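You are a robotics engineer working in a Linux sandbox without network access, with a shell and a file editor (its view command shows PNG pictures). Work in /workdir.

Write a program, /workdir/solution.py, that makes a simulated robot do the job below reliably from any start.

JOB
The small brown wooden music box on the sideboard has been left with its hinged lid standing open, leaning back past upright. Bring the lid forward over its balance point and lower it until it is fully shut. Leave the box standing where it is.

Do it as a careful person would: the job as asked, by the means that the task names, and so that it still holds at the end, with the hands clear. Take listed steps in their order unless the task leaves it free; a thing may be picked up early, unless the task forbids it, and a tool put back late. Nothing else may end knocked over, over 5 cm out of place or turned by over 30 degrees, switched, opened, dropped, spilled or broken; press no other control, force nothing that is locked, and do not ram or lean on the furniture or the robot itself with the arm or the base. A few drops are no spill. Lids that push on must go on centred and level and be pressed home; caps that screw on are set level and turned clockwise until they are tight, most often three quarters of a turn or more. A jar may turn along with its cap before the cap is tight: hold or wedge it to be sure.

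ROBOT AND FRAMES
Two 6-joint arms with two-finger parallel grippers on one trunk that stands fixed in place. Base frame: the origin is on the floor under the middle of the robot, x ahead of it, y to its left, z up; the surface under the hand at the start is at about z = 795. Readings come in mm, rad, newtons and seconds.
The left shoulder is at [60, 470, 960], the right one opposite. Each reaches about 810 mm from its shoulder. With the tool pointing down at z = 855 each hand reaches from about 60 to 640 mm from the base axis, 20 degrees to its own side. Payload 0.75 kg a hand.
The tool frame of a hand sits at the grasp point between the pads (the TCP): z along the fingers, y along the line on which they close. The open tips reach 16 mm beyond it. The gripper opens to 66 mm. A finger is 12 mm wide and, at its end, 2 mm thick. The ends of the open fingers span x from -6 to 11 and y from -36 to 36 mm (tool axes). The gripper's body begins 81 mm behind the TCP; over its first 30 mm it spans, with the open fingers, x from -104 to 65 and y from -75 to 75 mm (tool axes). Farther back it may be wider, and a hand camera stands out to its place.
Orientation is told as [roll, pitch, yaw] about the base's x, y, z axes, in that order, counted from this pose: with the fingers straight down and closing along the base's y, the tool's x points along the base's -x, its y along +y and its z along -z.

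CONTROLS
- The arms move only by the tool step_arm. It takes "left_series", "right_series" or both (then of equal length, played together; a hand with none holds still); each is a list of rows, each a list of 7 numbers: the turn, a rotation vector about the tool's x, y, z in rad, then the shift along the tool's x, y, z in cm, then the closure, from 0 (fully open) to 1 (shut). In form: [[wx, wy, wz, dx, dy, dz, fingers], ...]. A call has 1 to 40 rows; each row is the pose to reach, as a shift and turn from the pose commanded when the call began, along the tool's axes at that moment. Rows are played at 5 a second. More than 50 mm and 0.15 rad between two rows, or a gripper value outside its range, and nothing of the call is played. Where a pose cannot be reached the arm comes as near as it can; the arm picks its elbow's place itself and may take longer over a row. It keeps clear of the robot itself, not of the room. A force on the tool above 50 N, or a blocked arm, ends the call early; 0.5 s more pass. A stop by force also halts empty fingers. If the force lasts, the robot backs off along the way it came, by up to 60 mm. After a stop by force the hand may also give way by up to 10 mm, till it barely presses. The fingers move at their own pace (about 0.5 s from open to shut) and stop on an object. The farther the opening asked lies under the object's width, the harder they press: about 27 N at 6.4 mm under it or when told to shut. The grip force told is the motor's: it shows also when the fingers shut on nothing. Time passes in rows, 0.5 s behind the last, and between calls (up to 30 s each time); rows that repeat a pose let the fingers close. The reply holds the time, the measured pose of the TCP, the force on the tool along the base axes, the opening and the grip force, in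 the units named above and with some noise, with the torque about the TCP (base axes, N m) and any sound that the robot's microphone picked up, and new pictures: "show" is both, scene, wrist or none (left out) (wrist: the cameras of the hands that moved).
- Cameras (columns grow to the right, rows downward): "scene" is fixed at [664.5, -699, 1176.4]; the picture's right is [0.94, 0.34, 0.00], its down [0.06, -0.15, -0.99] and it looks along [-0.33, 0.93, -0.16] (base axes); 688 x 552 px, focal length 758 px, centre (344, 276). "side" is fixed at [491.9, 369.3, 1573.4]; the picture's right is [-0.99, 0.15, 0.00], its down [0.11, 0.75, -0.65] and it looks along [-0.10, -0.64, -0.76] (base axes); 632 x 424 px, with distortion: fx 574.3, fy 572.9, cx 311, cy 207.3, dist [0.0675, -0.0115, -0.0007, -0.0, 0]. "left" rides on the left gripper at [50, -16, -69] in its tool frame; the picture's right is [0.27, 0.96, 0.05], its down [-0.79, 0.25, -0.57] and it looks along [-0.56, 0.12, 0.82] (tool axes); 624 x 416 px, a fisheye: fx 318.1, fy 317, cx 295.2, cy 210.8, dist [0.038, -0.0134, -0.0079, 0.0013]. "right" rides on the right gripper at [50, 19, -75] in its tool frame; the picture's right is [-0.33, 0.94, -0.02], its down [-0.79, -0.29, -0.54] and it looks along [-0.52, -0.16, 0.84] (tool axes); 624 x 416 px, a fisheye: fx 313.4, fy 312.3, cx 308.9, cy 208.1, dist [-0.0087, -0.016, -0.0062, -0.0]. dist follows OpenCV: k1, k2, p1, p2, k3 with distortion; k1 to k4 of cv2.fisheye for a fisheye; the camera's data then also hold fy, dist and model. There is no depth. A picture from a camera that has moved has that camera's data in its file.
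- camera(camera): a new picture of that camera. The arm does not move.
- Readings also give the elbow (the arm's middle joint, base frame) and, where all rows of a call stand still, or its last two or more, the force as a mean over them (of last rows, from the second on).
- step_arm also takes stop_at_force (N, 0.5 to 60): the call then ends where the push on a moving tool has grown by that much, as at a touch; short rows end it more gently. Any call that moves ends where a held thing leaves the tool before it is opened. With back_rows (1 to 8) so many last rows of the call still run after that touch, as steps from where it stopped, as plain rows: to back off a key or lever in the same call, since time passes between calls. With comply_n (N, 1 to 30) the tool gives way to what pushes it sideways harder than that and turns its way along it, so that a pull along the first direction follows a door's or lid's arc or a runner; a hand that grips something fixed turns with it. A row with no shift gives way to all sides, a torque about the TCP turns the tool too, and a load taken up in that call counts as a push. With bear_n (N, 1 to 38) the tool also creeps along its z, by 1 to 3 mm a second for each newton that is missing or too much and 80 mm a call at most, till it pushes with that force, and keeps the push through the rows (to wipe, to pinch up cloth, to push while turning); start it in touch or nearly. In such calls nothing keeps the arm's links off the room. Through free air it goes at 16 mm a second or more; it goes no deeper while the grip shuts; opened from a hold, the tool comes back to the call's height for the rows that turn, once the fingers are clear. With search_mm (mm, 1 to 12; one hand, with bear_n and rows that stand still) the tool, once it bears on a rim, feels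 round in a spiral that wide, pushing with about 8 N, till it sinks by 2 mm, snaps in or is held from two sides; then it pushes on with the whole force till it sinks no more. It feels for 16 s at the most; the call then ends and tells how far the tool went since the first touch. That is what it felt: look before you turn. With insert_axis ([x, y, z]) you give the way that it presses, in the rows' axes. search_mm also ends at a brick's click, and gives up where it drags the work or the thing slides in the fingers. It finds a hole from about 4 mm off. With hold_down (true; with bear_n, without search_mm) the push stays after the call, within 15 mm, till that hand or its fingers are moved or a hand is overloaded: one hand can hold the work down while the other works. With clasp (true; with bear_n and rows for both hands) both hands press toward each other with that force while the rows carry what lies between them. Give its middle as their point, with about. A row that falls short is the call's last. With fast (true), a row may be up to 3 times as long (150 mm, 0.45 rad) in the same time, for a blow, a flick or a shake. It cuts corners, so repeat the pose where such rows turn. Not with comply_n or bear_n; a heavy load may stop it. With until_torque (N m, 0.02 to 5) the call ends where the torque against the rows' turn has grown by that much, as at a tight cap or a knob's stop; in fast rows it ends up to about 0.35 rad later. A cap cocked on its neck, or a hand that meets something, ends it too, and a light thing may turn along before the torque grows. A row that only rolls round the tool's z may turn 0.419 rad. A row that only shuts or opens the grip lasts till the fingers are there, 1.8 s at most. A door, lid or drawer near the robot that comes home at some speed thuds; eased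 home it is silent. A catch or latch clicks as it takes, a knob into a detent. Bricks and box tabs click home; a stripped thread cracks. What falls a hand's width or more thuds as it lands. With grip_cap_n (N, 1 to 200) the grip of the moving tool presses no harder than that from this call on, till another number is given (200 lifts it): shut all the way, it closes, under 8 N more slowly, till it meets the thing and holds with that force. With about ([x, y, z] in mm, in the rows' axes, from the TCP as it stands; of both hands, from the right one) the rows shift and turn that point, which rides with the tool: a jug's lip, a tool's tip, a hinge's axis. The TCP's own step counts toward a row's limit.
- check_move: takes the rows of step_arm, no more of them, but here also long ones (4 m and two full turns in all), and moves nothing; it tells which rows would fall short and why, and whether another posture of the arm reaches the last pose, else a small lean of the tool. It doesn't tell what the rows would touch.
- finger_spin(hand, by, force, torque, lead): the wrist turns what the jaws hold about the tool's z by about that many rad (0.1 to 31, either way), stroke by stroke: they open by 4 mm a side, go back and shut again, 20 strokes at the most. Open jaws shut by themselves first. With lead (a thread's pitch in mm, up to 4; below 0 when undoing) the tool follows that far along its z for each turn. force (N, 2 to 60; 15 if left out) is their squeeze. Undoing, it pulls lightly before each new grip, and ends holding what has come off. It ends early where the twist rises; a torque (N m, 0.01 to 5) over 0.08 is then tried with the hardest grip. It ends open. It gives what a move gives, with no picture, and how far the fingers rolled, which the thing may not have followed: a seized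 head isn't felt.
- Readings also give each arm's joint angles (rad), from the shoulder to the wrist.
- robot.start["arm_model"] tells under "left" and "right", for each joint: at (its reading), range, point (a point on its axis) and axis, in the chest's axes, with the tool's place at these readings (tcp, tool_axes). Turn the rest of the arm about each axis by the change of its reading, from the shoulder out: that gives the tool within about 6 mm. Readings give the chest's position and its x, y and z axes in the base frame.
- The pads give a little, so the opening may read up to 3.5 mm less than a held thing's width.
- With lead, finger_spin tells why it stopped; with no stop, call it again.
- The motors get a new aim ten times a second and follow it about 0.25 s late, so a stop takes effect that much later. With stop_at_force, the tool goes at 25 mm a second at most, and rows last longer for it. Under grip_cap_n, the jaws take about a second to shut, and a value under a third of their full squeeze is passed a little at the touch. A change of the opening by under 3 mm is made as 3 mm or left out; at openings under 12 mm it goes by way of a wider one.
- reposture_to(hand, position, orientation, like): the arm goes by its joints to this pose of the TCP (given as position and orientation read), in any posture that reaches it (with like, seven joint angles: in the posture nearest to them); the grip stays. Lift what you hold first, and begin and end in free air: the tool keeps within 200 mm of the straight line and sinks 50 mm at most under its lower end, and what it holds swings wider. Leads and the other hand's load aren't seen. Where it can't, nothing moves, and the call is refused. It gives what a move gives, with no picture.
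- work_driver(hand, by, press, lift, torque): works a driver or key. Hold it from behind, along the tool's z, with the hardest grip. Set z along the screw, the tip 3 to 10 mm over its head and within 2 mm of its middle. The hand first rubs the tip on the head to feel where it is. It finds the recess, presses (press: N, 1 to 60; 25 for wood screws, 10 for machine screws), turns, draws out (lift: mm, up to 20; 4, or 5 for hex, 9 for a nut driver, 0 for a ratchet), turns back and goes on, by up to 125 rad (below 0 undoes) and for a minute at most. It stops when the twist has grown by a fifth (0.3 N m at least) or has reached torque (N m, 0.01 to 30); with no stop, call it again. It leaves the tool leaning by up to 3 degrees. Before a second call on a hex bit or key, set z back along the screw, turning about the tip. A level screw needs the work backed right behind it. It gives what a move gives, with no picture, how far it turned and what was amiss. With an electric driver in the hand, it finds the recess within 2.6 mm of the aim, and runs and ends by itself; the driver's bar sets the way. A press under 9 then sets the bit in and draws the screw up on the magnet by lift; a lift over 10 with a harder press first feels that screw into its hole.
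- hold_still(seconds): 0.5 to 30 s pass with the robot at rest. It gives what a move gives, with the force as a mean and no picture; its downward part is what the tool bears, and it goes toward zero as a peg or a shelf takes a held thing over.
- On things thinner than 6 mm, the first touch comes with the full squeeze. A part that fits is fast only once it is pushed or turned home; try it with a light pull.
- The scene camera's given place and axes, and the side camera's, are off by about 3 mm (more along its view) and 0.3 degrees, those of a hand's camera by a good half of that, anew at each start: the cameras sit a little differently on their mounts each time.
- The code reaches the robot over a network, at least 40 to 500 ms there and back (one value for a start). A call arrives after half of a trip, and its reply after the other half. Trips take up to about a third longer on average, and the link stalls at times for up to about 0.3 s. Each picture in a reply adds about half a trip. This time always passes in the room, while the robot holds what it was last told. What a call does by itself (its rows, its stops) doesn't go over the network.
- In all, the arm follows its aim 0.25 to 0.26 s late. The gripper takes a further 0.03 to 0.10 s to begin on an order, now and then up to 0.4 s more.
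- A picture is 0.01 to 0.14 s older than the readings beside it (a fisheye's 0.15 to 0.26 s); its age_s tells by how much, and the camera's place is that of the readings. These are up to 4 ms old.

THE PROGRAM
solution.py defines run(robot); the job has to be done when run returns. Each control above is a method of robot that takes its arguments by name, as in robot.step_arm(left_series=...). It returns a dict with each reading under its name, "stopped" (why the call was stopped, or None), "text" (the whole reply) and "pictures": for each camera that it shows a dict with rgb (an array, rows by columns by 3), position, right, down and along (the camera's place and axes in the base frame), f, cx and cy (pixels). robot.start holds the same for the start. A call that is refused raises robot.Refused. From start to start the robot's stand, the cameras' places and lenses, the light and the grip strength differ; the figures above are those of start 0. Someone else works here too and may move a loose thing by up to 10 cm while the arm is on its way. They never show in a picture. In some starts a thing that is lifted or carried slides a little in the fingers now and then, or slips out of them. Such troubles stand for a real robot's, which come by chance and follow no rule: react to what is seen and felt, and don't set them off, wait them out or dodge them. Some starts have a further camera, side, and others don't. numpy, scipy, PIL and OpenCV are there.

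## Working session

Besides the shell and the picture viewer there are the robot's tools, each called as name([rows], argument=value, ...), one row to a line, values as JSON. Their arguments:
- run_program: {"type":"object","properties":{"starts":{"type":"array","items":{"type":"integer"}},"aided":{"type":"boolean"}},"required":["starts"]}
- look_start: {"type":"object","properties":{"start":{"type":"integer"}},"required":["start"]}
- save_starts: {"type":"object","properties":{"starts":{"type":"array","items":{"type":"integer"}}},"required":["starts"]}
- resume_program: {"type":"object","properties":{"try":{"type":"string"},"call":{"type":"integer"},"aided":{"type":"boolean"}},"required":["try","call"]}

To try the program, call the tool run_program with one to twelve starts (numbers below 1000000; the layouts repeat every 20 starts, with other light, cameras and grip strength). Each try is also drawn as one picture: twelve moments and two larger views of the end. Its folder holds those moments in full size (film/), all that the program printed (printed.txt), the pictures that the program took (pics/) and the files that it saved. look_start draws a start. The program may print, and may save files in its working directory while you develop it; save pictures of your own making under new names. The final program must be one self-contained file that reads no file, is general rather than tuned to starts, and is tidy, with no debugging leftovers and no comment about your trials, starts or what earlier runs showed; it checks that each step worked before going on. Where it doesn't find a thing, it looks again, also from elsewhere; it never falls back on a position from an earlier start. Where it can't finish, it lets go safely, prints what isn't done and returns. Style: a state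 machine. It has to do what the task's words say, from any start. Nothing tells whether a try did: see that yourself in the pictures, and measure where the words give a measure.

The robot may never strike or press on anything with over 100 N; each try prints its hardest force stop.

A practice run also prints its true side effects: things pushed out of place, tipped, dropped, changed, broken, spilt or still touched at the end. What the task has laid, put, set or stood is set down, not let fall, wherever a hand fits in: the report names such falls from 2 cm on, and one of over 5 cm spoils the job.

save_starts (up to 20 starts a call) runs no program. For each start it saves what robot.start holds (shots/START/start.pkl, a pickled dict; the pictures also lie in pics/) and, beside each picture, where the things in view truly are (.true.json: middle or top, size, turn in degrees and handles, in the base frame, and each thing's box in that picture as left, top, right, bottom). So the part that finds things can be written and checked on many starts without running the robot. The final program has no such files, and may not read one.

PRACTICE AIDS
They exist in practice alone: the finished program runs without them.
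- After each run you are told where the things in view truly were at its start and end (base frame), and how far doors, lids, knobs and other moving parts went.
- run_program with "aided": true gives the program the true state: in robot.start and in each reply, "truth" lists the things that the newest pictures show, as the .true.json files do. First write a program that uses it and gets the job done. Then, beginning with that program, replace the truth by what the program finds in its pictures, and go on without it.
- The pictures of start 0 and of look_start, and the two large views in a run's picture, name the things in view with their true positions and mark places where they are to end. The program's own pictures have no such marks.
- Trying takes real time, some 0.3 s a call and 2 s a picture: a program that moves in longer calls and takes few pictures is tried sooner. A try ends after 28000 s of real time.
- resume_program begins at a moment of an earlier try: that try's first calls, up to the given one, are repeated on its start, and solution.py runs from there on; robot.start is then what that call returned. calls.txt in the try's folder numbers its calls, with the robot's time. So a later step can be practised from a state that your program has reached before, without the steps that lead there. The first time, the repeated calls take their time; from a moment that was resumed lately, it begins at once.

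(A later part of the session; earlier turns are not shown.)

View /tmp/m_scene.png

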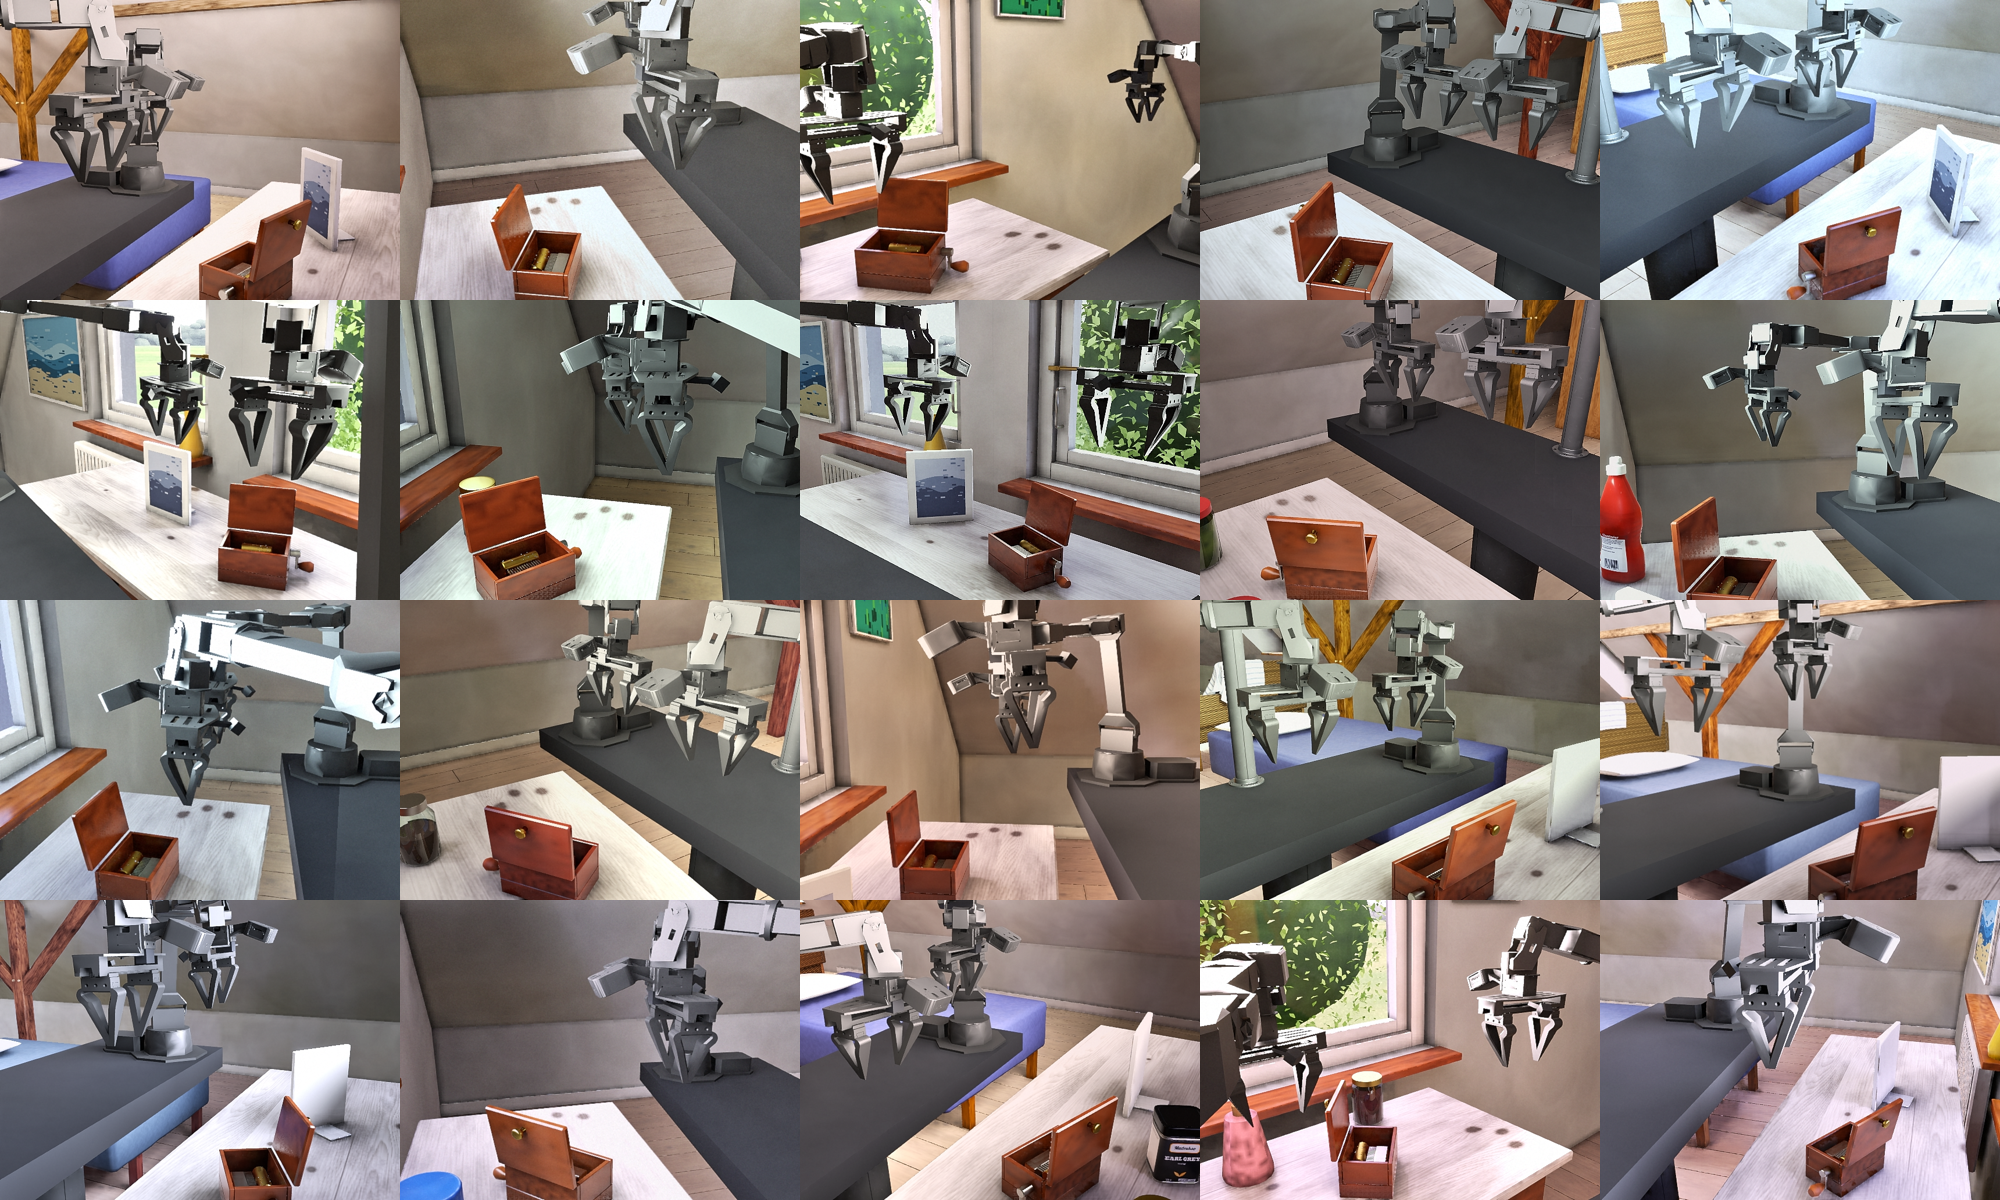

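View /tmp/m_side.png

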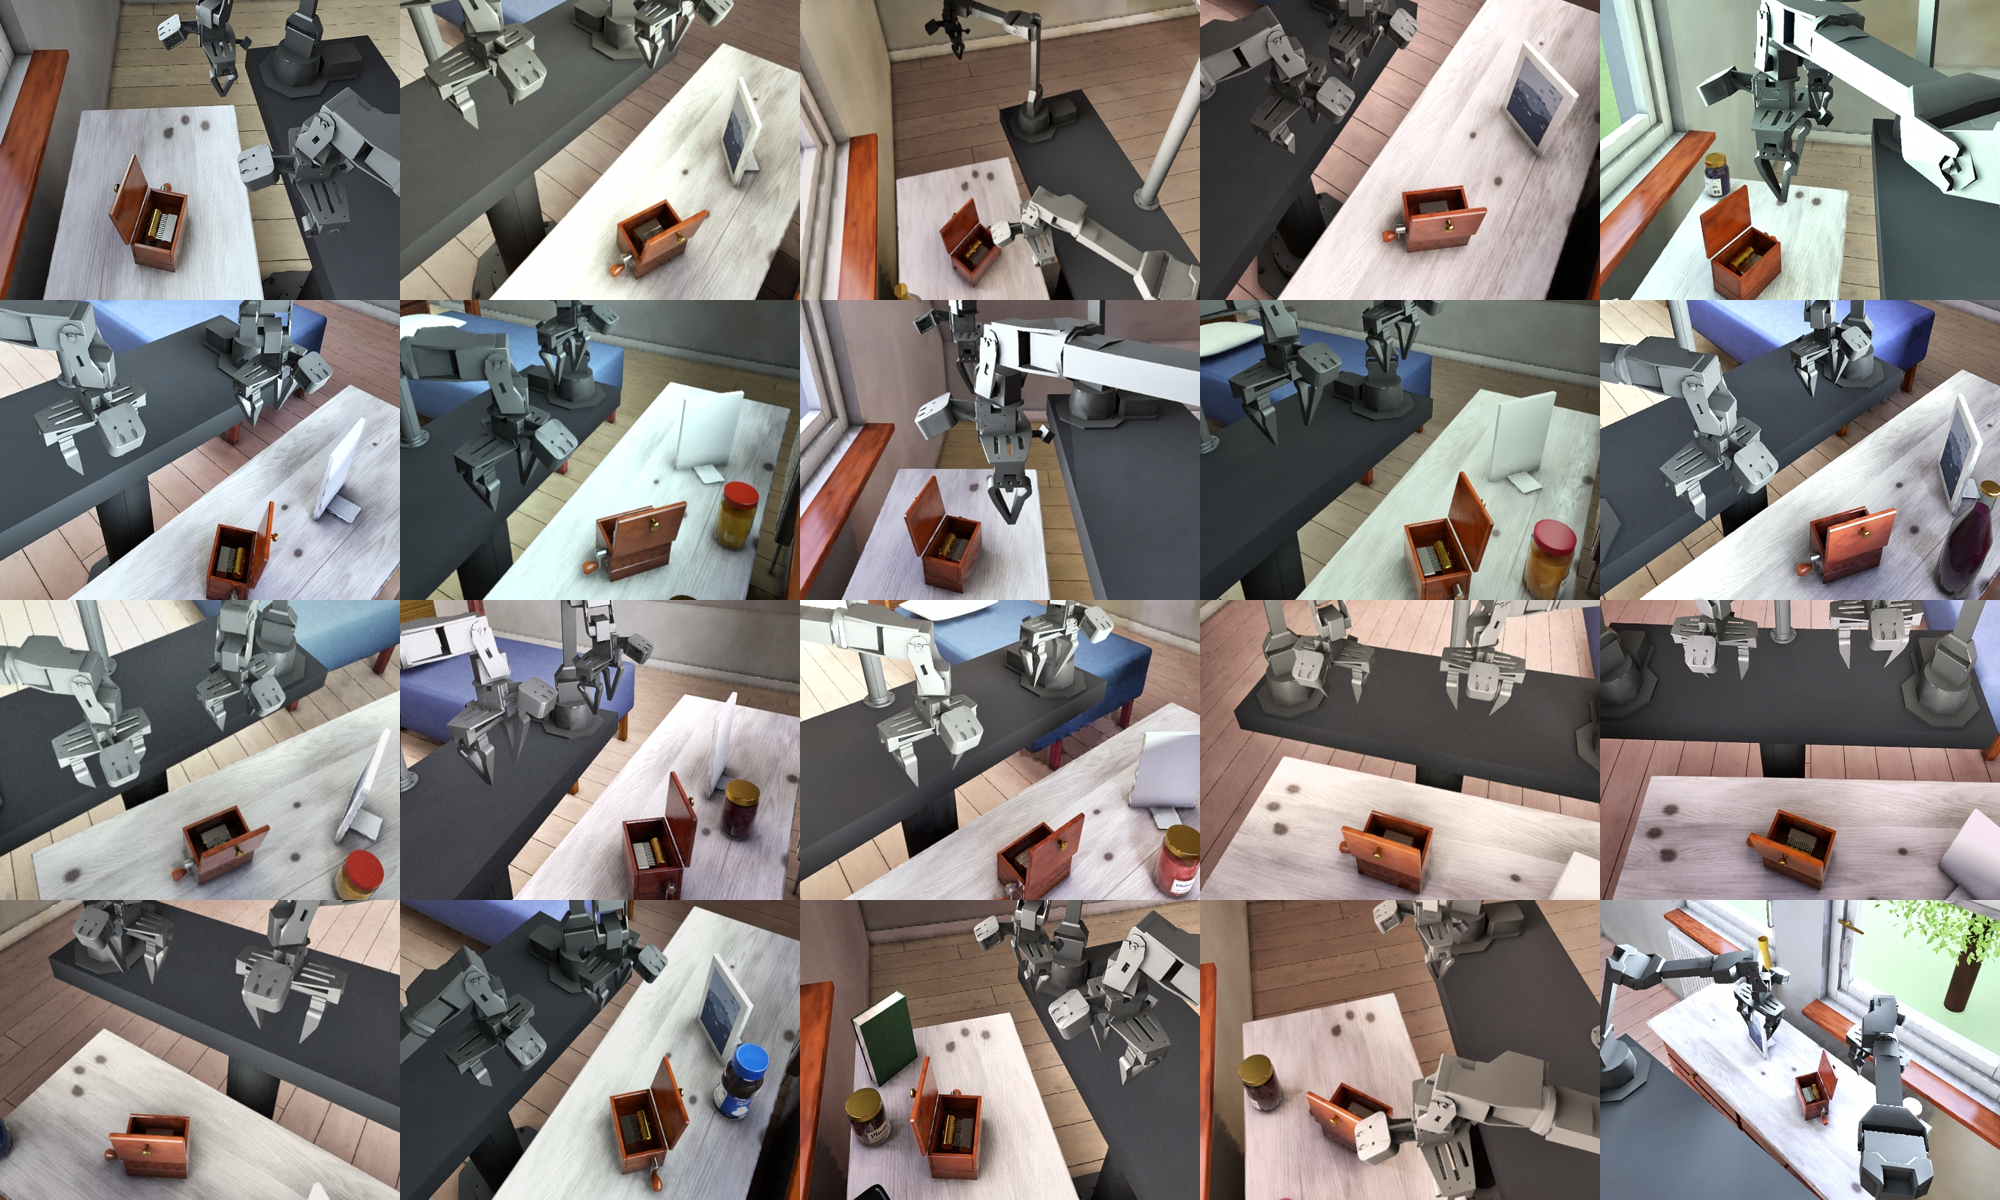

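View /tmp/m_left.png

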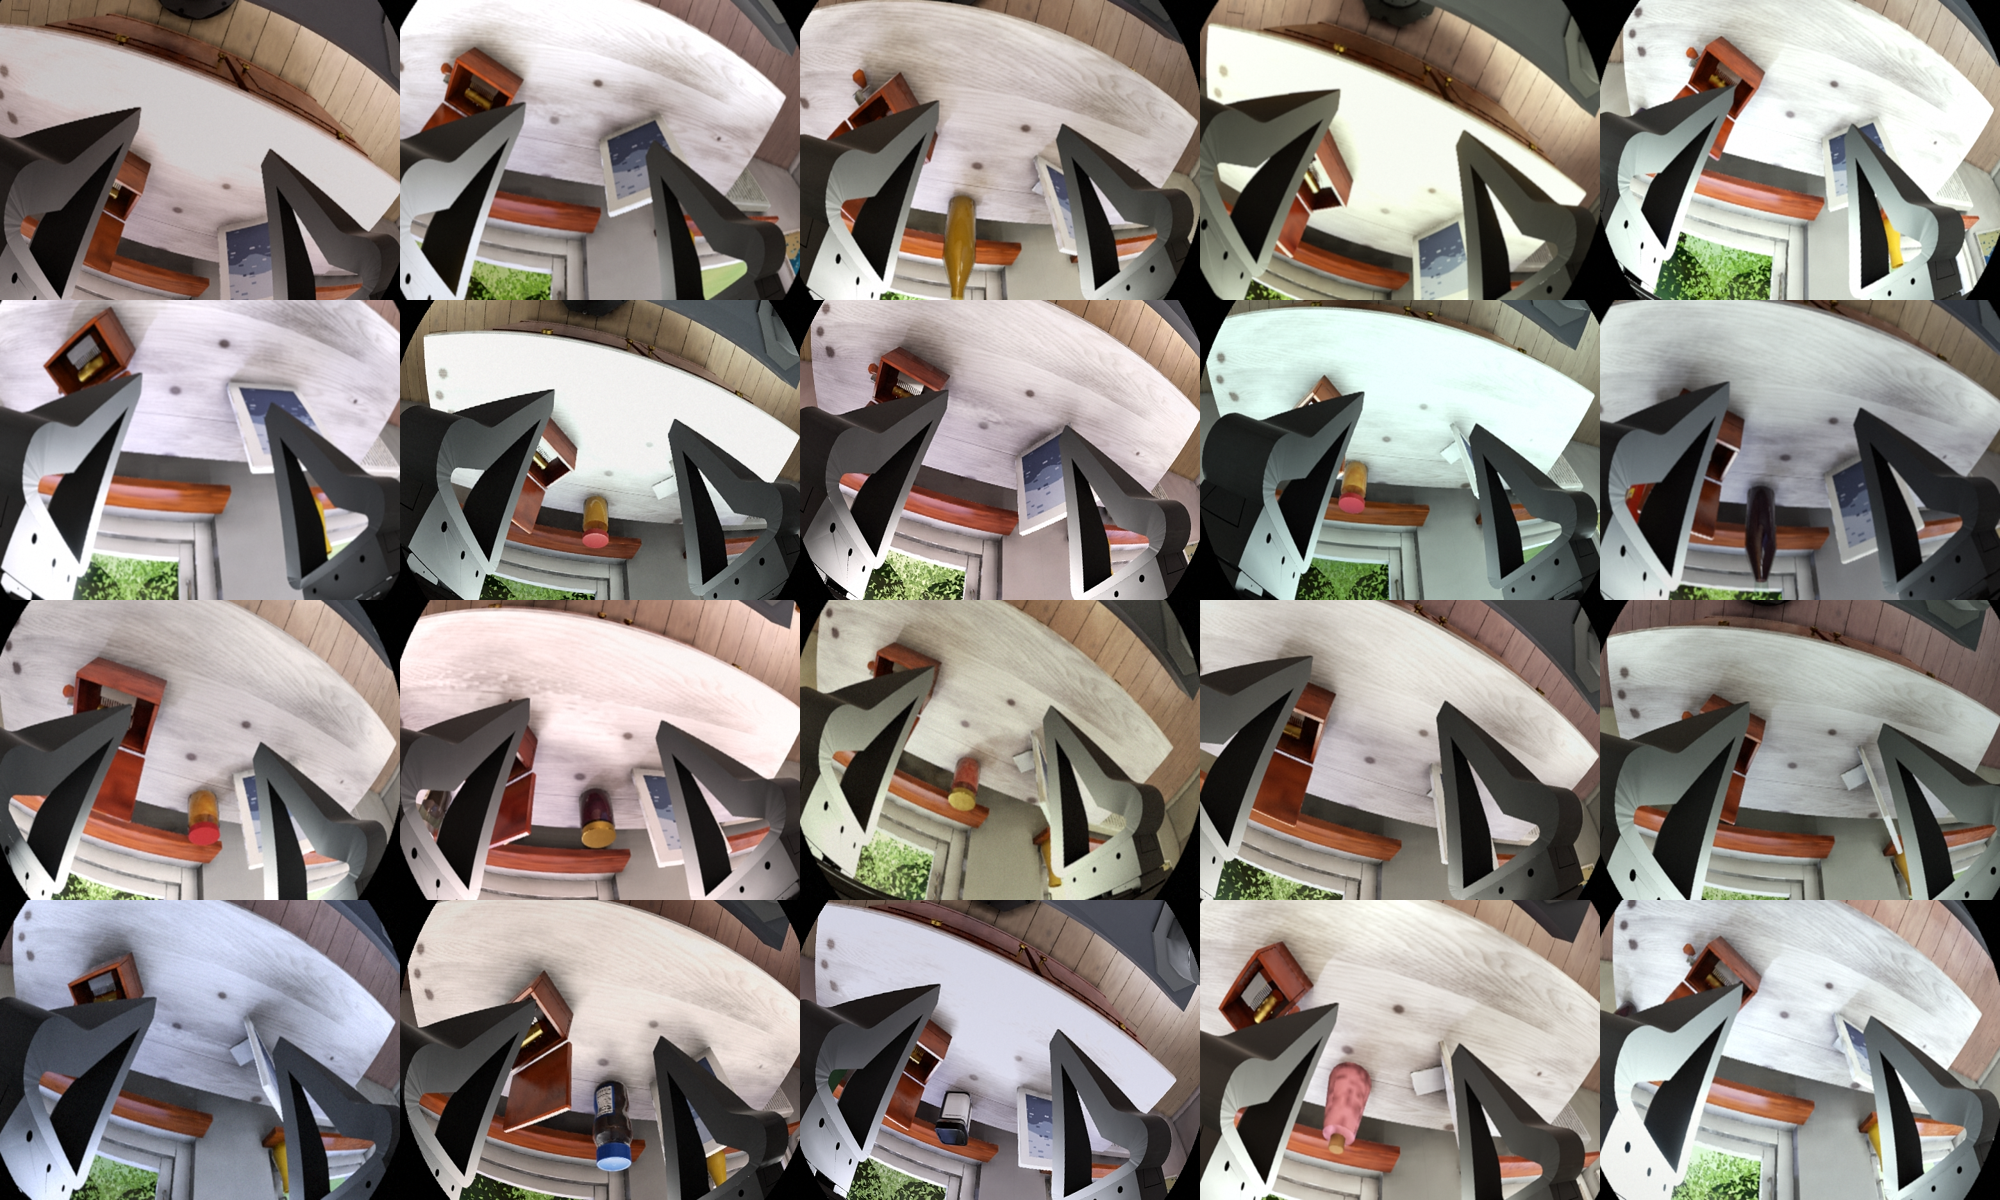

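```bash
cd /workdir; cat > crops.py <<'E'
import pickle,json,glob,sys,numpy as np
from PIL import Image
L=[(0,'side'),(1,'scene'),(2,'scene'),(4,'scene'),(5,'side'),(6,'scene'),(8,'scene'),(9,'side'),(11,'scene'),(13,'scene'),(15,'scene'),(18,'scene')]
M=Image.new('RGB',(2000,1500))
for k,(i,c) in enumerate(L):
    s=pickle.load(open(f'shots/{i}/start.pkl','rb'))
    th={t['name']:t for t in json.load(open(f'shots/{i}/pics/000_{c}.true.json'))['things']}
    B=np.array([th[n]['box'] for n in ['music box','music box lid']])
    x0,y0=B[:,:2].min(0);x1,y1=B[:,2:].max(0);r=max(x1-x0,y1-y0)//2+10;cx=(x0+x1)//2;cy=(y0+y1)//2
    M.paste(Image.fromarray(s['pictures'][c]['rgb']).crop((cx-r,cy-r,cx+r,cy+r)).resize((500,500),Image.BICUBIC),(500*(k%4),500*(k//4)))
M.save('/tmp/c.png')
E
python3 crops.py
```

```text
(no output)
```

View /tmp/c.png

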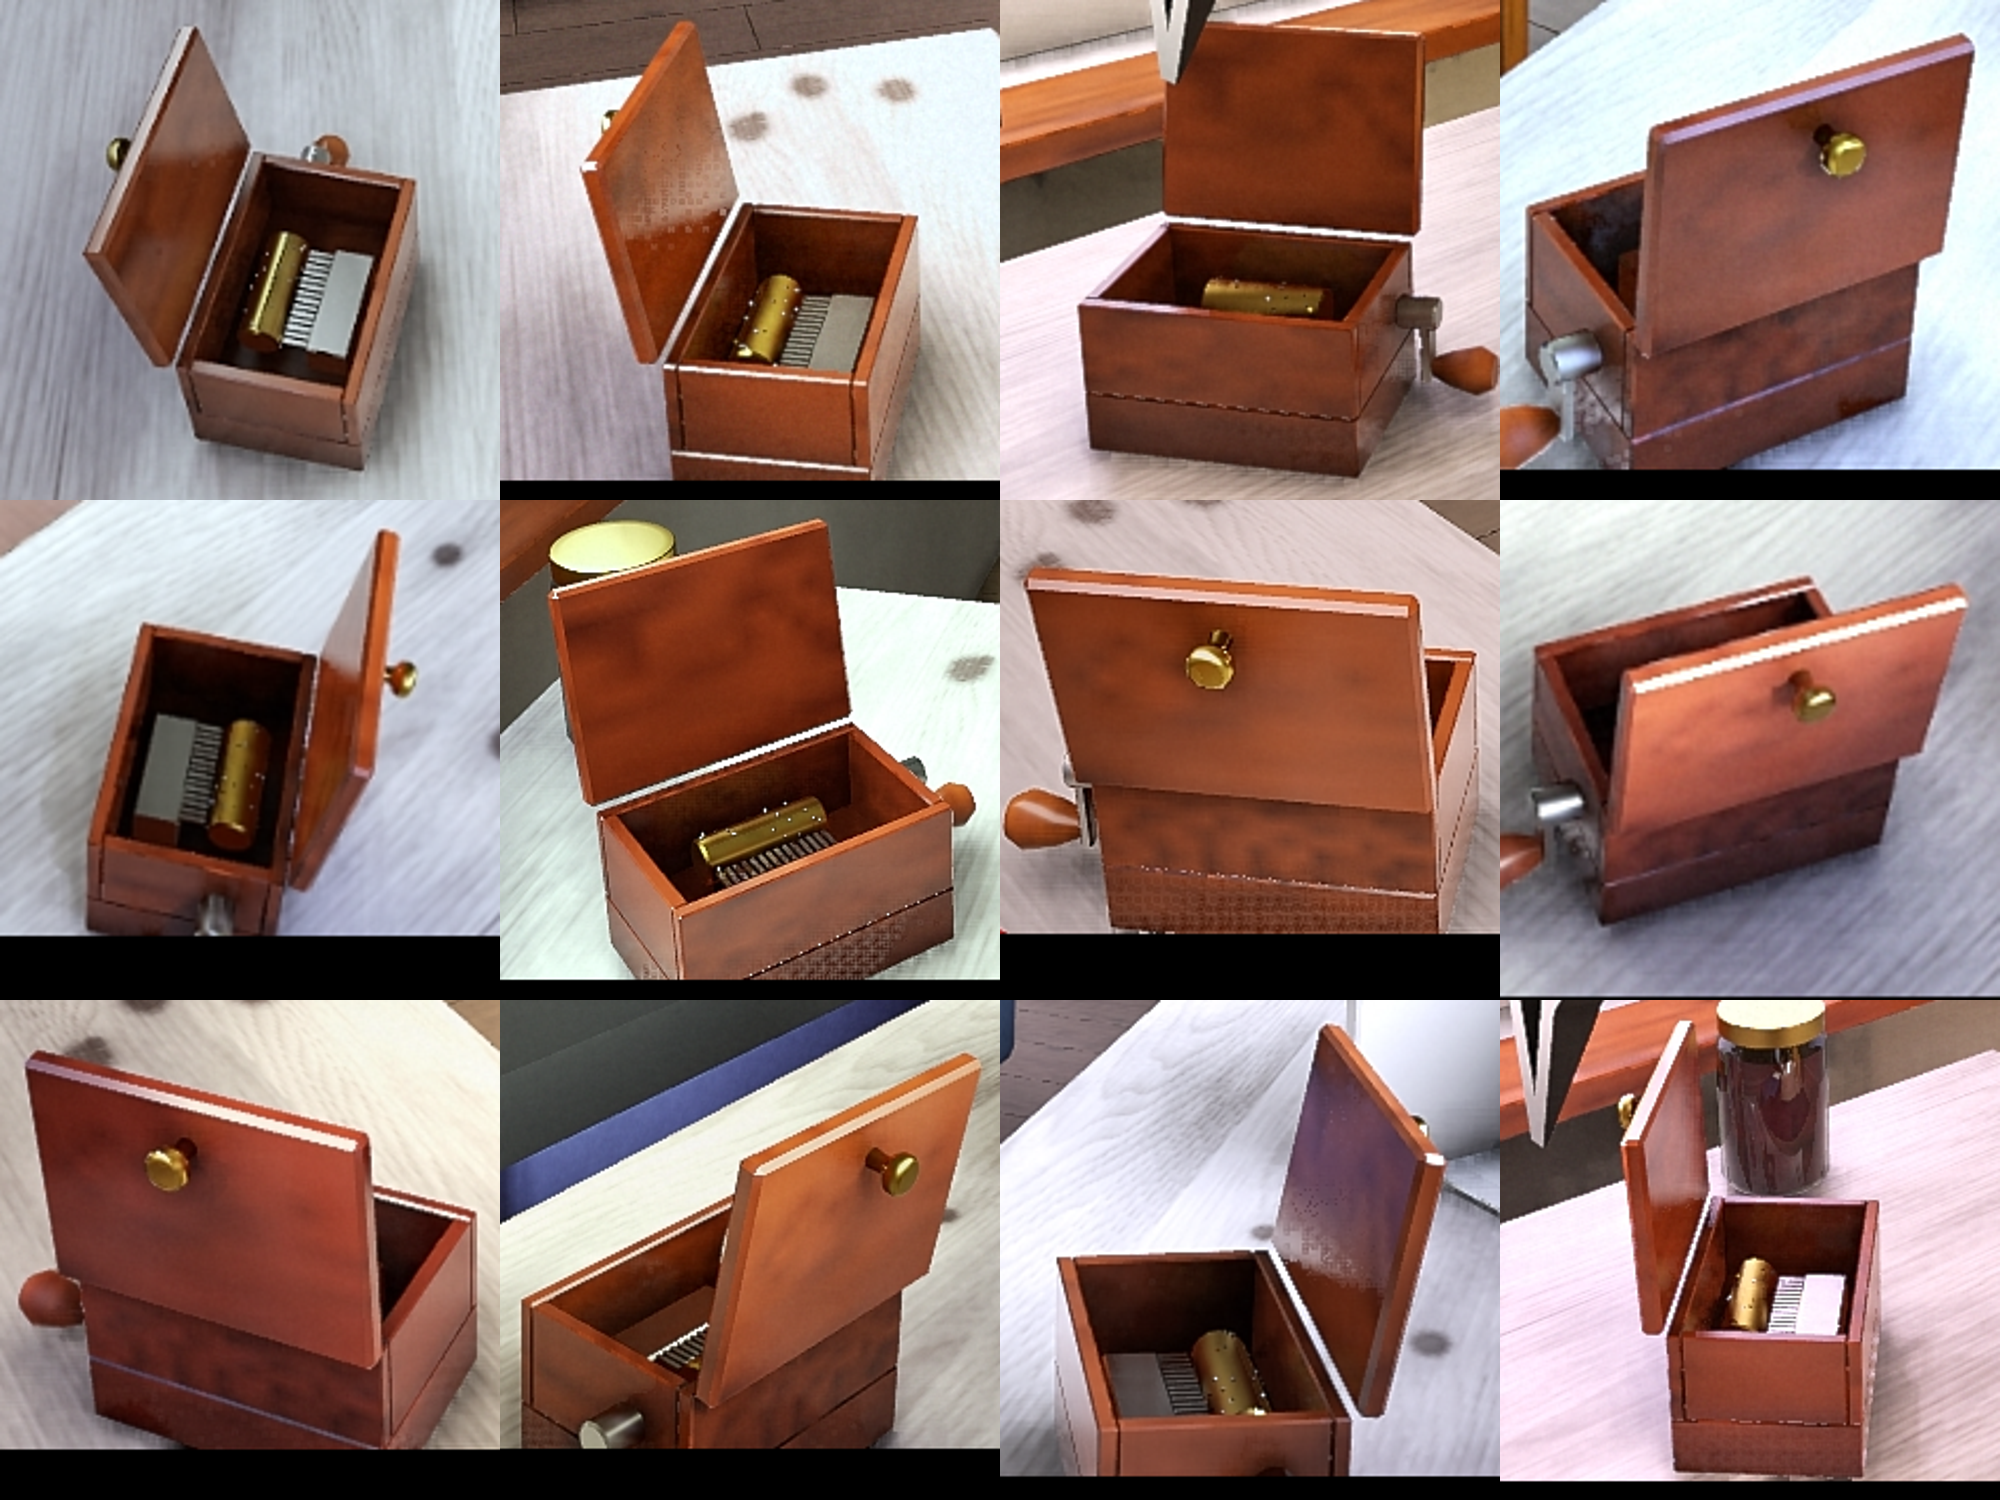

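```bash
cd /workdir; mkdir -p dev; cat > dev/base.py <<'E'
import numpy as np, pickle
from scipy.spatial.transform import Rotation as Rot
UP=np.array([0,0,1.])
R0=np.diag([-1.,1,-1])
def unit(v): return np.asarray(v,float)/np.linalg.norm(v)
class Arm:
    def __init__(s,robot,side,log):
        s.robot=robot;s.side=side;s.last=robot.start;s.grip=0.;s.log=log
        s.cp,s.cR=s.pose()
    def pose(s):
        return np.array(s.last[s.side+'_position'],float),Rot.from_euler('xyz',s.last[s.side+'_orientation']).as_matrix()@R0
    def rows(s,poses):
        return [[*map(float,Rot.from_matrix(s.cR.T@R).as_rotvec()),*map(float,s.cR.T@(p-s.cp)/10),float(s.grip)] for p,R in poses]
    def play(s,poses,**kw):
        for i in range(0,len(poses),40):
            part=poses[i:i+40]
            k=dict(kw)
            if i+40<len(poses): k.pop('show',None)
            s.last=s.robot.step_arm(**{s.side+'_series':s.rows(part)},**k)
            s.cp,s.cR=part[-1]
            s.note()
            if s.last['stopped']:
                print('STOPPED',s.last['stopped']); s.cp,s.cR=s.pose(); return False
        return True
    def note(s):
        p,R=s.pose()
        s.log.append(dict(s.last,cmd=(s.cp,s.cR),side=s.side))
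        T={t['name']:t for t in s.last.get('truth') or []}
        extra=[l for l in s.last['text'].split('\n') if not l.startswith(('left_','right_','chest','t:'))]
        print('t',s.last['t'],'p',p.round(1),'err',(p-s.cp).round(1),np.degrees(Rot.from_matrix(R@s.cR.T).as_rotvec()).round(1),'F',s.last[s.side+'_ft_force'],'gap',s.last[s.side+'_finger_gap'],s.last[s.side+'_finger_force'],'q',s.last[s.side+'_joint angles'],
          'lid',T.get('music box lid',{}).get('now'),T.get('music box',{}).get('centre'),extra)
    def line(s,p,R,mm=30,rad=0.12):
        w=Rot.from_matrix(s.cR.T@R).as_rotvec()
        n=int(max(1,np.ceil(np.linalg.norm(p-s.cp)/mm),np.ceil(np.linalg.norm(w)/rad)))
        return [(s.cp+(p-s.cp)*k/n,s.cR@Rot.from_rotvec(w*k/n).as_matrix()) for k in range(1,n+1)]
    def go(s,p,R,mm=30,rad=0.12,hold=1,**kw):
        L=s.line(p,R,mm,rad)
        return s.play(L+[L[-1]]*hold,**kw)
E
cat dev/base.py > solution.py; cat >> solution.py <<'E'
def run(robot):
    log=[robot.start]
    print(type(robot.start['truth']), robot.start['truth'])
    T={t['name']:t for t in robot.start['truth']}
    lid=T['music box lid'];box=T['music box']
    piv=np.array(lid['pivot']);ax=unit(lid['axis']);u=np.cross(UP,ax)
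    W,D,H=box['size']
    side='right' if ax[0]>0 else 'left'
    sg=1 if side=='right' else -1
    arm=Arm(robot,side,log)
    def r(t): t=np.radians(t);return np.cos(t)*u+np.sin(t)*UP
    def n(t): return r(t+90)
    def tool(t,e=50):
        e=np.radians(e)
        z=np.cos(e)*sg*ax-np.sin(e)*r(t)
        y=n(t);x=np.cross(y,z)
        if x@(sg*ax)>0: x=-x;y=-y
        return np.c_[x,y,z]
    def pt(t): return piv+r(t)*(D-6)+n(t)*4-sg*ax*(W/2-14)
    R=tool(95)
    p=pt(97)-R[:,2]*90
    print(robot.check_move(**{side+'_series':arm.rows(arm.line(p,R))}))
    arm.go(p,R,hold=2,show='both')
    arm.go(pt(97)-R[:,2]*40,R,hold=2,show='both')
    arm.go(pt(97),R,mm=10,hold=2,show='both')
    for t in [80,70,65,60,55,50,45,40,35,30,25]:
        arm.go(pt(t),tool(min(95,30+t*.65)),mm=4,hold=2,show='both')
    R=arm.cR
    arm.go(arm.cp-R[:,2]*60,R,mm=4,hold=2,show='both')
    pickle.dump(log,open('log.pkl','wb'))
E
```

```text
(no output)
```

run_program(starts=[3], aided=true)

```text
start 3: the program ran to its end; ended at 36 s after 16 calls; force stops 0; side effects: none; picture: runs/002_start3/film.png
truly, at the start (base frame, mm): music box lid middle [550.0, -66.0, 947.0], turned to 92.9 degrees (shut 0.0, open 100.0); music box crank middle [446.0, -92.0, 842.0], turned to -0.0 degrees (shut 0.0, open 360.0); music box drum middle [529.0, -35.0, 864.0], turned to 0.0 degrees (shut 0.0, open 360.0); music box middle [518.0, -20.0, 853.0], turned -145.0 degrees; east sideboard drawer middle [487.0, -60.0, 696.0], slid to 0.0 (shut 0.0, open 300.0)
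truly, at the end (base frame, mm): music box lid middle [522.0, -25.0, 926.0], turned to 32.5 degrees (shut 0.0, open 100.0); music box crank middle [446.0, -92.0, 842.0], turned to -0.0 degrees (shut 0.0, open 360.0); music box drum middle [529.0, -35.0, 864.0], turned to 0.0 degrees (shut 0.0, open 360.0); music box middle [518.0, -20.0, 853.0], turned -145.0 degrees; east sideboard drawer middle [487.0, -60.0, 696.0], slid to 0.0 (shut 0.0, open 300.0); framed print middle [645.0, 345.0, 921.0], turned -35.0 degrees
truly, parts that move: music box lid turns from 0 (shut) to 100 (open) degrees: 92.9 at the start, 32.5 to 92.9 on the way, 32.5 at the end; music box crank turns from 0 (shut) to 360 (open) degrees: -0 at the start, -0 to -0 on the way, -0 at the end; music box drum turns from 0 (shut) to 360 (open) degrees: 0 at the start, 0 to 0 on the way, 0 at the end; east sideboard drawer slides from 0 (shut) to 300 (open) mm: 0 at the start, 0 to 0 on the way, 0 at the end
65.5 978.1] err [ 0.  -2.3  1.7] [0.2 0.3 0. ] F [-11.1, -16.8, -2.8] gap 66.0 0.0 q [0.904, 0.438, 0.0, 1.408, -0.634, 0.761, 0.532] lid 76.8 [518.0, -20.0, 853.0] ["right joints allow a turn about the tool's z of: [2.443, -3.491]"]
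t 17.0 p [478.1 -60.1 975.1] err [ 0.3 -2.7  2. ] [ 0.2 -0.  -0.2] F [-10.8, -18.2, -2.9] gap 66.0 0.1 q [0.935, 0.459, 0.0, 1.398, -0.714, 0.794, 0.581] lid 72.3 [518.0, -20.0, 853.0] ["right joints allow a turn about the tool's z of: [2.443, -3.491]"]
t 18.9 p [473.7 -54.6 970.9] err [-0.3 -2.7  1.7] [ 0.4  0.3 -0.2] F [-10.3, -17.8, -1.6] gap 66.0 0.1 q [0.963, 0.482, 0.0, 1.382, -0.77, 0.831, 0.609] lid 67.4 [518.0, -20.0, 853.0] ["right joints allow a turn about the tool's z of: [2.443, -3.665]"]
t 20.9 p [470.2 -48.6 966.6] err [-0.1 -2.   1.9] [0.3 0.5 0. ] F [-8.7, -16.7, -1.8] gap 66.0 0.0 q [0.991, 0.51, 0.0, 1.365, -0.829, 0.867, 0.635] lid 62.6 [518.0, -20.0, 853.0] ["right joints allow a turn about the tool's z of: [2.269, -3.665]"]
t 22.8 p [466.8 -44.  962. ] err [-0.1 -2.2  2.2] [ 0.3  0.1 -0.3] F [-9.9, -18.3, -1.4] gap 66.0 0.1 q [1.018, 0.538, 0.0, 1.351, -0.894, 0.906, 0.668] lid 58.1 [518.0, -20.0, 853.0] ["right joints allow a turn about the tool's z of: [2.269, -3.665]"]
t 24.8 p [463.6 -39.  955.8] err [-0.2 -1.8  1.5] [0.  0.3 0.2] F [-9.4, -19.1, -0.3] gap 66.0 0.1 q [1.04, 0.567, 0.0, 1.335, -0.944, 0.939, 0.677] lid 53.1 [518.0, -20.0, 853.0] ["right joints allow a turn about the tool's z of: [2.269, -3.665]"]
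t 26.8 p [461.5 -35.6 950. ] err [ 0.6 -2.5  1.7] [0.1 0.1 0.1] F [-8.1, -19.3, -0.7] gap 66.0 0.1 q [1.063, 0.597, 0.0, 1.323, -1.002, 0.976, 0.702] lid 48.9 [518.0, -20.0, 853.0] ["right joints allow a turn about the tool's z of: [2.269, -3.665]"]
t 28.8 p [458.7 -31.2 943.4] err [ 0.3 -1.7  1.4] [ 0.3  0.2 -0. ] F [-9.2, -19.6, 0.3] gap 66.0 0.1 q [1.082, 0.632, 0.0, 1.302, -1.044, 1.012, 0.712] lid 43.8 [518.0, -20.0, 853.0] ["right joints allow a turn about the tool's z of: [2.269, -3.665]"]
t 30.7 p [457.1 -27.9 937. ] err [ 0.9 -1.6  1.8] [ 0.1  0.2 -0.1] F [-8.8, -20.2, 0.4] gap 66.0 0.1 q [1.101, 0.668, 0.0, 1.281, -1.091, 1.051, 0.721] lid 39.3 [518.0, -20.0, 853.0] ["right joints allow a turn about the tool's z of: [2.269, -3.665]"]
t 35.4 p [409.1 -20.5 954.9] err [  2.7   1.7 -13.5] [-1.   0.3  0. ] F [8.8, 19.9, -3.0] gap 66.0 0.1 q [1.194, 0.606, 0.0, 1.328, -1.068, 1.145, 0.733] lid 32.5 [518.0, -20.0, 853.0] ["right joints allow a turn about the tool's z of: [2.269, -3.665]"]
```

```bash
cd /workdir; cut -c1-900 runs/002_start3/printed.txt | head -12; ls runs/002_start3 runs/002_start3/*/ | head -60; cat runs/002_start3/calls.txt | cut -c1-200
```

```text
<class 'list'> [{'name': 'music box lid', 'centre': [550.0, -66.0, 947.0], 'handles': [[562.0, -82.0, 978.0], [561.0, -81.0, 978.0]], 'moves': 'turns', 'axis': [0.82, 0.57, 0.0], 'pivot': [546.0, -60.0, 894.0], 'now': 92.9, 'shut_open': [0.0, 100.0]}, {'name': 'music box crank', 'centre': [446.0, -92.0, 842.0], 'handles': [[443.0, -95.0, 839.0]], 'moves': 'turns', 'axis': [0.82, 0.57, 0.0], 'pivot': [472.0, -74.0, 869.0], 'now': -0.0, 'shut_open': [0.0, 360.0]}, {'name': 'music box drum', 'centre': [529.0, -35.0, 864.0], 'moves': 'turns', 'axis': [-0.82, -0.57, 0.0], 'pivot': [529.0, -35.0, 864.0], 'now':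 0.0, 'shut_open': [0.0, 360.0]}, {'name': 'music box', 'centre': [518.0, -20.0, 853.0], 'size': [137.0, 95.0, 79.0], 'yaw': -145.0, 'tilt': 0, 'foot_top_z': [814.0, 893.0]}, {'name': 'east sideboard drawer', 'centre': [487.0, -60.0, 696.0], 'handles': [[308.0, -47.0, 717.0]], 'moves': '
{'stopped': None, 'text': 'every row is in reach', 'every row is in reach': '', 'truth': [{'name': 'music box lid', 'centre': [550.0, -66.0, 947.0], 'handles': [[562.0, -82.0, 978.0], [561.0, -81.0, 978.0]], 'moves': 'turns', 'axis': [0.82, 0.57, 0.0], 'pivot': [546.0, -60.0, 894.0], 'now': 92.9, 'shut_open': [0.0, 100.0]}, {'name': 'music box crank', 'centre': [446.0, -92.0, 842.0], 'handles': [[443.0, -95.0, 839.0]], 'moves': 'turns', 'axis': [0.82, 0.57, 0.0], 'pivot': [472.0, -74.0, 869.0], 'now': -0.0, 'shut_open': [0.0, 360.0]}, {'name': 'music box drum', 'centre': [529.0, -35.0, 864.0], 'moves': 'turns', 'axis': [-0.82, -0.57, 0.0], 'pivot': [529.0, -35.0, 864.0], 'now': 0.0, 'shut_open': [0.0, 360.0]}, {'name': 'music box', 'centre': [518.0, -20.0, 853.0], 'size': [137.0, 95.0, 79.0], 'yaw': -145.0, 'tilt': 0, 'foot_top_z': [814.0, 893.0]}, {'name': 'east sideboard drawer', 'cent
t 3.2 p [ 466.6 -139.3 1047.3] err [ 1.   1.9 -3.2] [-0.   0.7  0.1] F [9.8, 10.3, 5.6] gap 66.0 0.0 q [0.67, 0.138, 0.0, 1.593, 0.047, 0.719, 0.07] lid 92.9 [518.0, -20.0, 853.0] ["right joints allow a turn about the tool's z of: [2.967, -3.142]"]
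t 5.2 p [ 487.5 -122.1 1013.6] err [-2.6 -2.   1.2] [0.1 0.5 0.1] F [-14.1, -9.7, -3.6] gap 66.0 0.2 q [0.672, 0.248, 0.0, 1.555, 0.051, 0.644, 0.066] lid 92.9 [518.0, -20.0, 853.0] ["right joints allow a turn about the tool's z of: [2.967, -3.142]"]
t 7.5 p [ 507.8 -106.2  982.4] err [-1.9 -2.9  0.6] [-0.   0.5 -0. ] F [-14.8, -11.9, -1.4] gap 66.0 0.2 q [0.672, 0.36, 0.0, 1.497, 0.051, 0.592, 0.066] lid 92.9 [518.0, -20.0, 853.0] ["right joints allow a turn about the tool's z of: [2.967, -3.142]"]
t 10.5 p [494.3 -84.6 983.2] err [-0.4 -2.9  0.9] [ 0.2  0.2 -0.2] F [-12.3, -15.5, -4.2] gap 66.0 0.1 q [0.805, 0.387, 0.0, 1.454, -0.384, 0.663, 0.379] lid 91.3 [518.0, -20.0, 853.0] ["right joints allow a turn about the tool's z of: [2.618, -3.316]"]
t 12.9 p [486.1 -71.6 981.3] err [ 0.1 -2.4  2.3] [ 0.3  0.1 -0.1] F [-6.7, -11.1, -0.4] gap 66.0 0.1 q [0.873, 0.417, 0.0, 1.428, -0.56, 0.721, 0.494] lid 81.5 [518.0, -20.0, 853.0] ["right joints allow a turn about the tool's z of: [2.443, -3.491]"]
t 14.8 p [481.9 -65.5 978.1] err [ 0.  -2.3  1.7] [0.2 0.3 0. ] F [-11.1, -16.8, -2.8] gap 66.0 0.0 q [0.904, 0.438, 0.0, 1.408, -0.634, 0.761, 0.532] lid 76.8 [518.0, -20.0, 853.0] ["right joints allow a turn about the tool's z of: [2.443, -3.491]"]
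t 17.0 p [478.1 -60.1 975.1] err [ 0.3 -2.7  2. ] [ 0.2 -0.  -0.2] F [-10.8, -18.2, -2.9] gap 66.0 0.1 q [0.935, 0.459, 0.0, 1.398, -0.714, 0.794, 0.581] lid 72.3 [518.0, -20.0, 853.0] ["right joints allow a turn about the tool's z of: [2.443, -3.491]"]
t 18.9 p [473.7 -54.6 970.9] err [-0.3 -2.7  1.7] [ 0.4  0.3 -0.2] F [-10.3, -17.8, -1.6] gap 66.0 0.1 q [0.963, 0.482, 0.0, 1.382, -0.77, 0.831, 0.609] lid 67.4 [518.0, -20.0, 853.0] ["right joints allow a turn about the tool's z of: [2.443, -3.665]"]
t 20.9 p [470.2 -48.6 966.6] err [-0.1 -2.   1.9] [0.3 0.5 0. ] F [-8.7, -16.7, -1.8] gap 66.0 0.0 q [0.991, 0.51, 0.0, 1.365, -0.829, 0.867, 0.635] lid 62.6 [518.0, -20.0, 853.0] ["right joints allow a turn about the tool's z of: [2.269, -3.665]"]
t 22.8 p [466.8 -44.  962. ] err [-0.1 -2.2  2.2] [ 0.3  0.1 -0.3] F [-9.9, -18.3, -1.4] gap 66.0 0.1 q [1.018, 0.538, 0.0, 1.351, -0.894, 0.906, 0.668] lid 58.1 [518.0, -20.0, 853.0] ["right joints allow a turn about the tool's z of: [2.269, -3.665]"]
runs/002_start3:
calls.txt
film
film.png
log.pkl
pics
printed.txt
solution.py

runs/002_start3/film/:
00_0s.png
01_3s.png
02_8s.png
03_11s.png
04_15s.png
05_17s.png
06_21s.png
07_23s.png
08_27s.png
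09_29s.png
10_35s.png
11_36s.png

runs/002_start3/pics/:
000_left.json
000_left.png
000_right.json
000_right.png
000_scene.json
000_scene.png
000_side.json
000_side.png
002_right.json
002_right.png
002_scene.json
002_scene.png
003_right.json
003_right.png
003_scene.json
003_scene.png
004_right.json
004_right.png
004_scene.json
004_scene.png
005_right.json
005_right.png
005_scene.json
005_scene.png
006_right.json
006_right.png
006_scene.json
006_scene.png
007_right.json
007_right.png
007_scene.json
007_scene.png
008_right.json
008_right.png
008_scene.json
008_scene.png
1 0.3 s check_move
2 3.2 s step_arm
3 5.2 s step_arm
4 7.5 s step_arm
5 10.5 s step_arm
6 12.9 s step_arm
7 14.8 s step_arm
8 17.0 s step_arm
9 18.9 s step_arm
10 20.9 s step_arm
11 22.8 s step_arm
12 24.8 s step_arm
13 26.8 s step_arm
14 28.8 s step_arm
15 30.7 s step_arm
16 35.4 s step_arm
```

View /workdir/runs/002_start3/film.png

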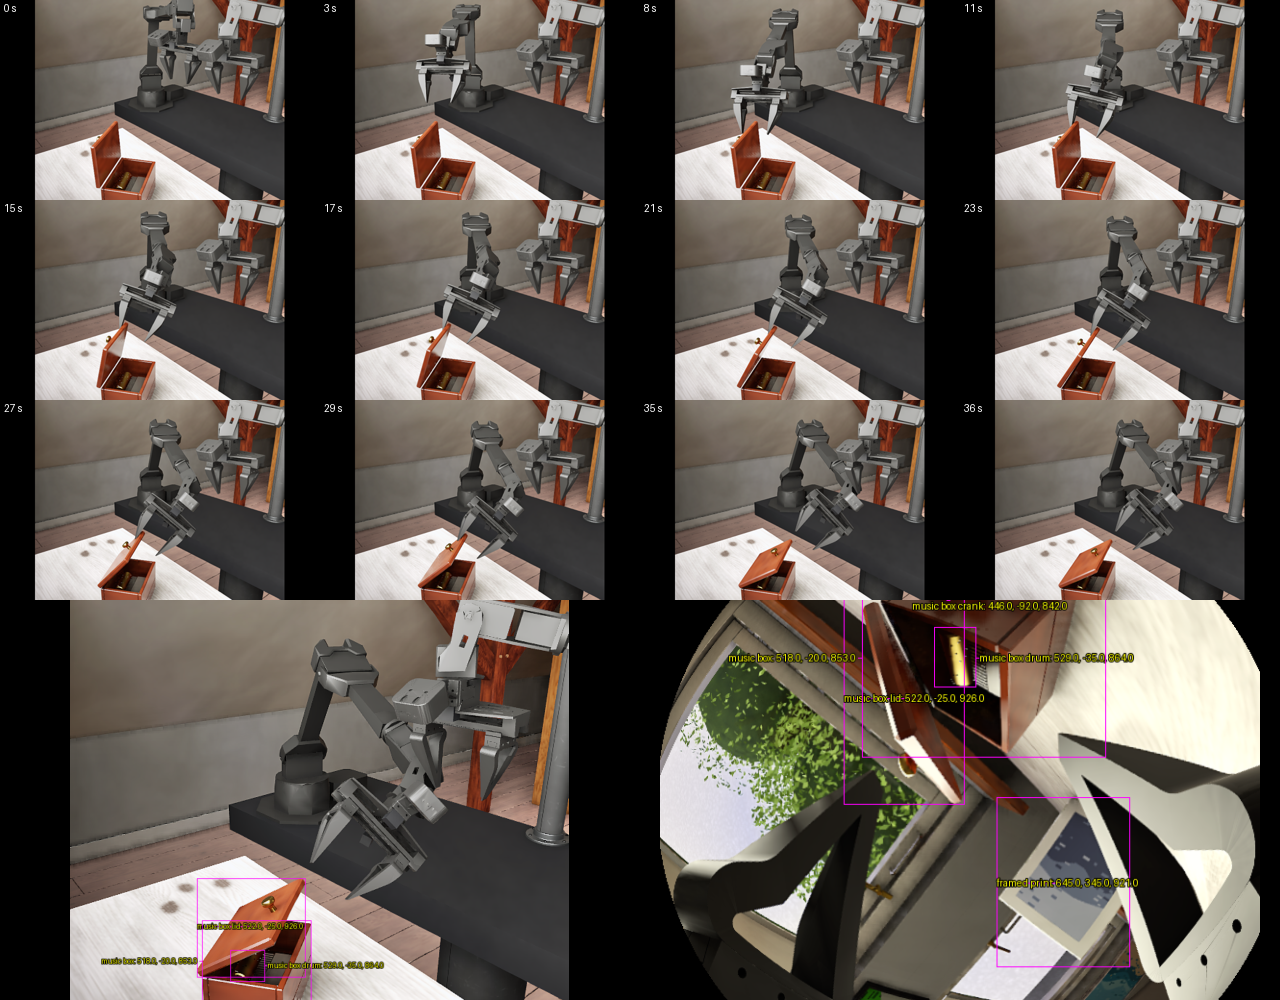

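```bash
cd /workdir; sed -i "s/,'q',s.last\[s.side+'_joint angles'\],/,/" dev/base.py; sed -i "s/('left_','right_','chest','t:')/('left','right','chest','t:')/" dev/base.py; cat dev/base.py > solution.py; cat >> solution.py <<'E'
def run(robot):
    log=[robot.start]
    T={t['name']:t for t in robot.start['truth']}
    lid=T['music box lid'];box=T['music box']
    piv=np.array(lid['pivot']);ax=unit(lid['axis']);u=np.cross(UP,ax)
    W,D,H=box['size']
    side='right' if ax[0]>0 else 'left'
    sg=1 if side=='right' else -1
    arm=Arm(robot,side,log)
    def r(t): t=np.radians(t);return np.cos(t)*u+np.sin(t)*UP
    def n(t): return r(t+90)
    def tool(t,e=50):
        e=np.radians(e)
        z=np.cos(e)*sg*ax-np.sin(e)*r(t)
        y=n(t);x=np.cross(y,z)
        if x@(sg*ax)>0: x=-x;y=-y
        return np.c_[x,y,z]
    def pt(t): return piv+r(t)*(D-6)+n(t)*4-sg*ax*(W/2-14)
    R=tool(95)
    arm.go(pt(97)-R[:,2]*90,R,hold=2,show='both')
    arm.go(pt(97),R,mm=10,hold=2,show='wrist')
    prev=97
    for t in [60,25]:
        L=[(pt(a),tool(min(95,30+a*.65))) for a in np.linspace(prev,t,15)]
        arm.play(L+L[-1:]*2,show='wrist');prev=t
    R=arm.cR
    arm.go(arm.cp-R[:,2]*50+UP*10,R,mm=4,hold=2,show='both')
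    pickle.dump(log,open('log.pkl','wb'))
E
```

```text
(no output)
```

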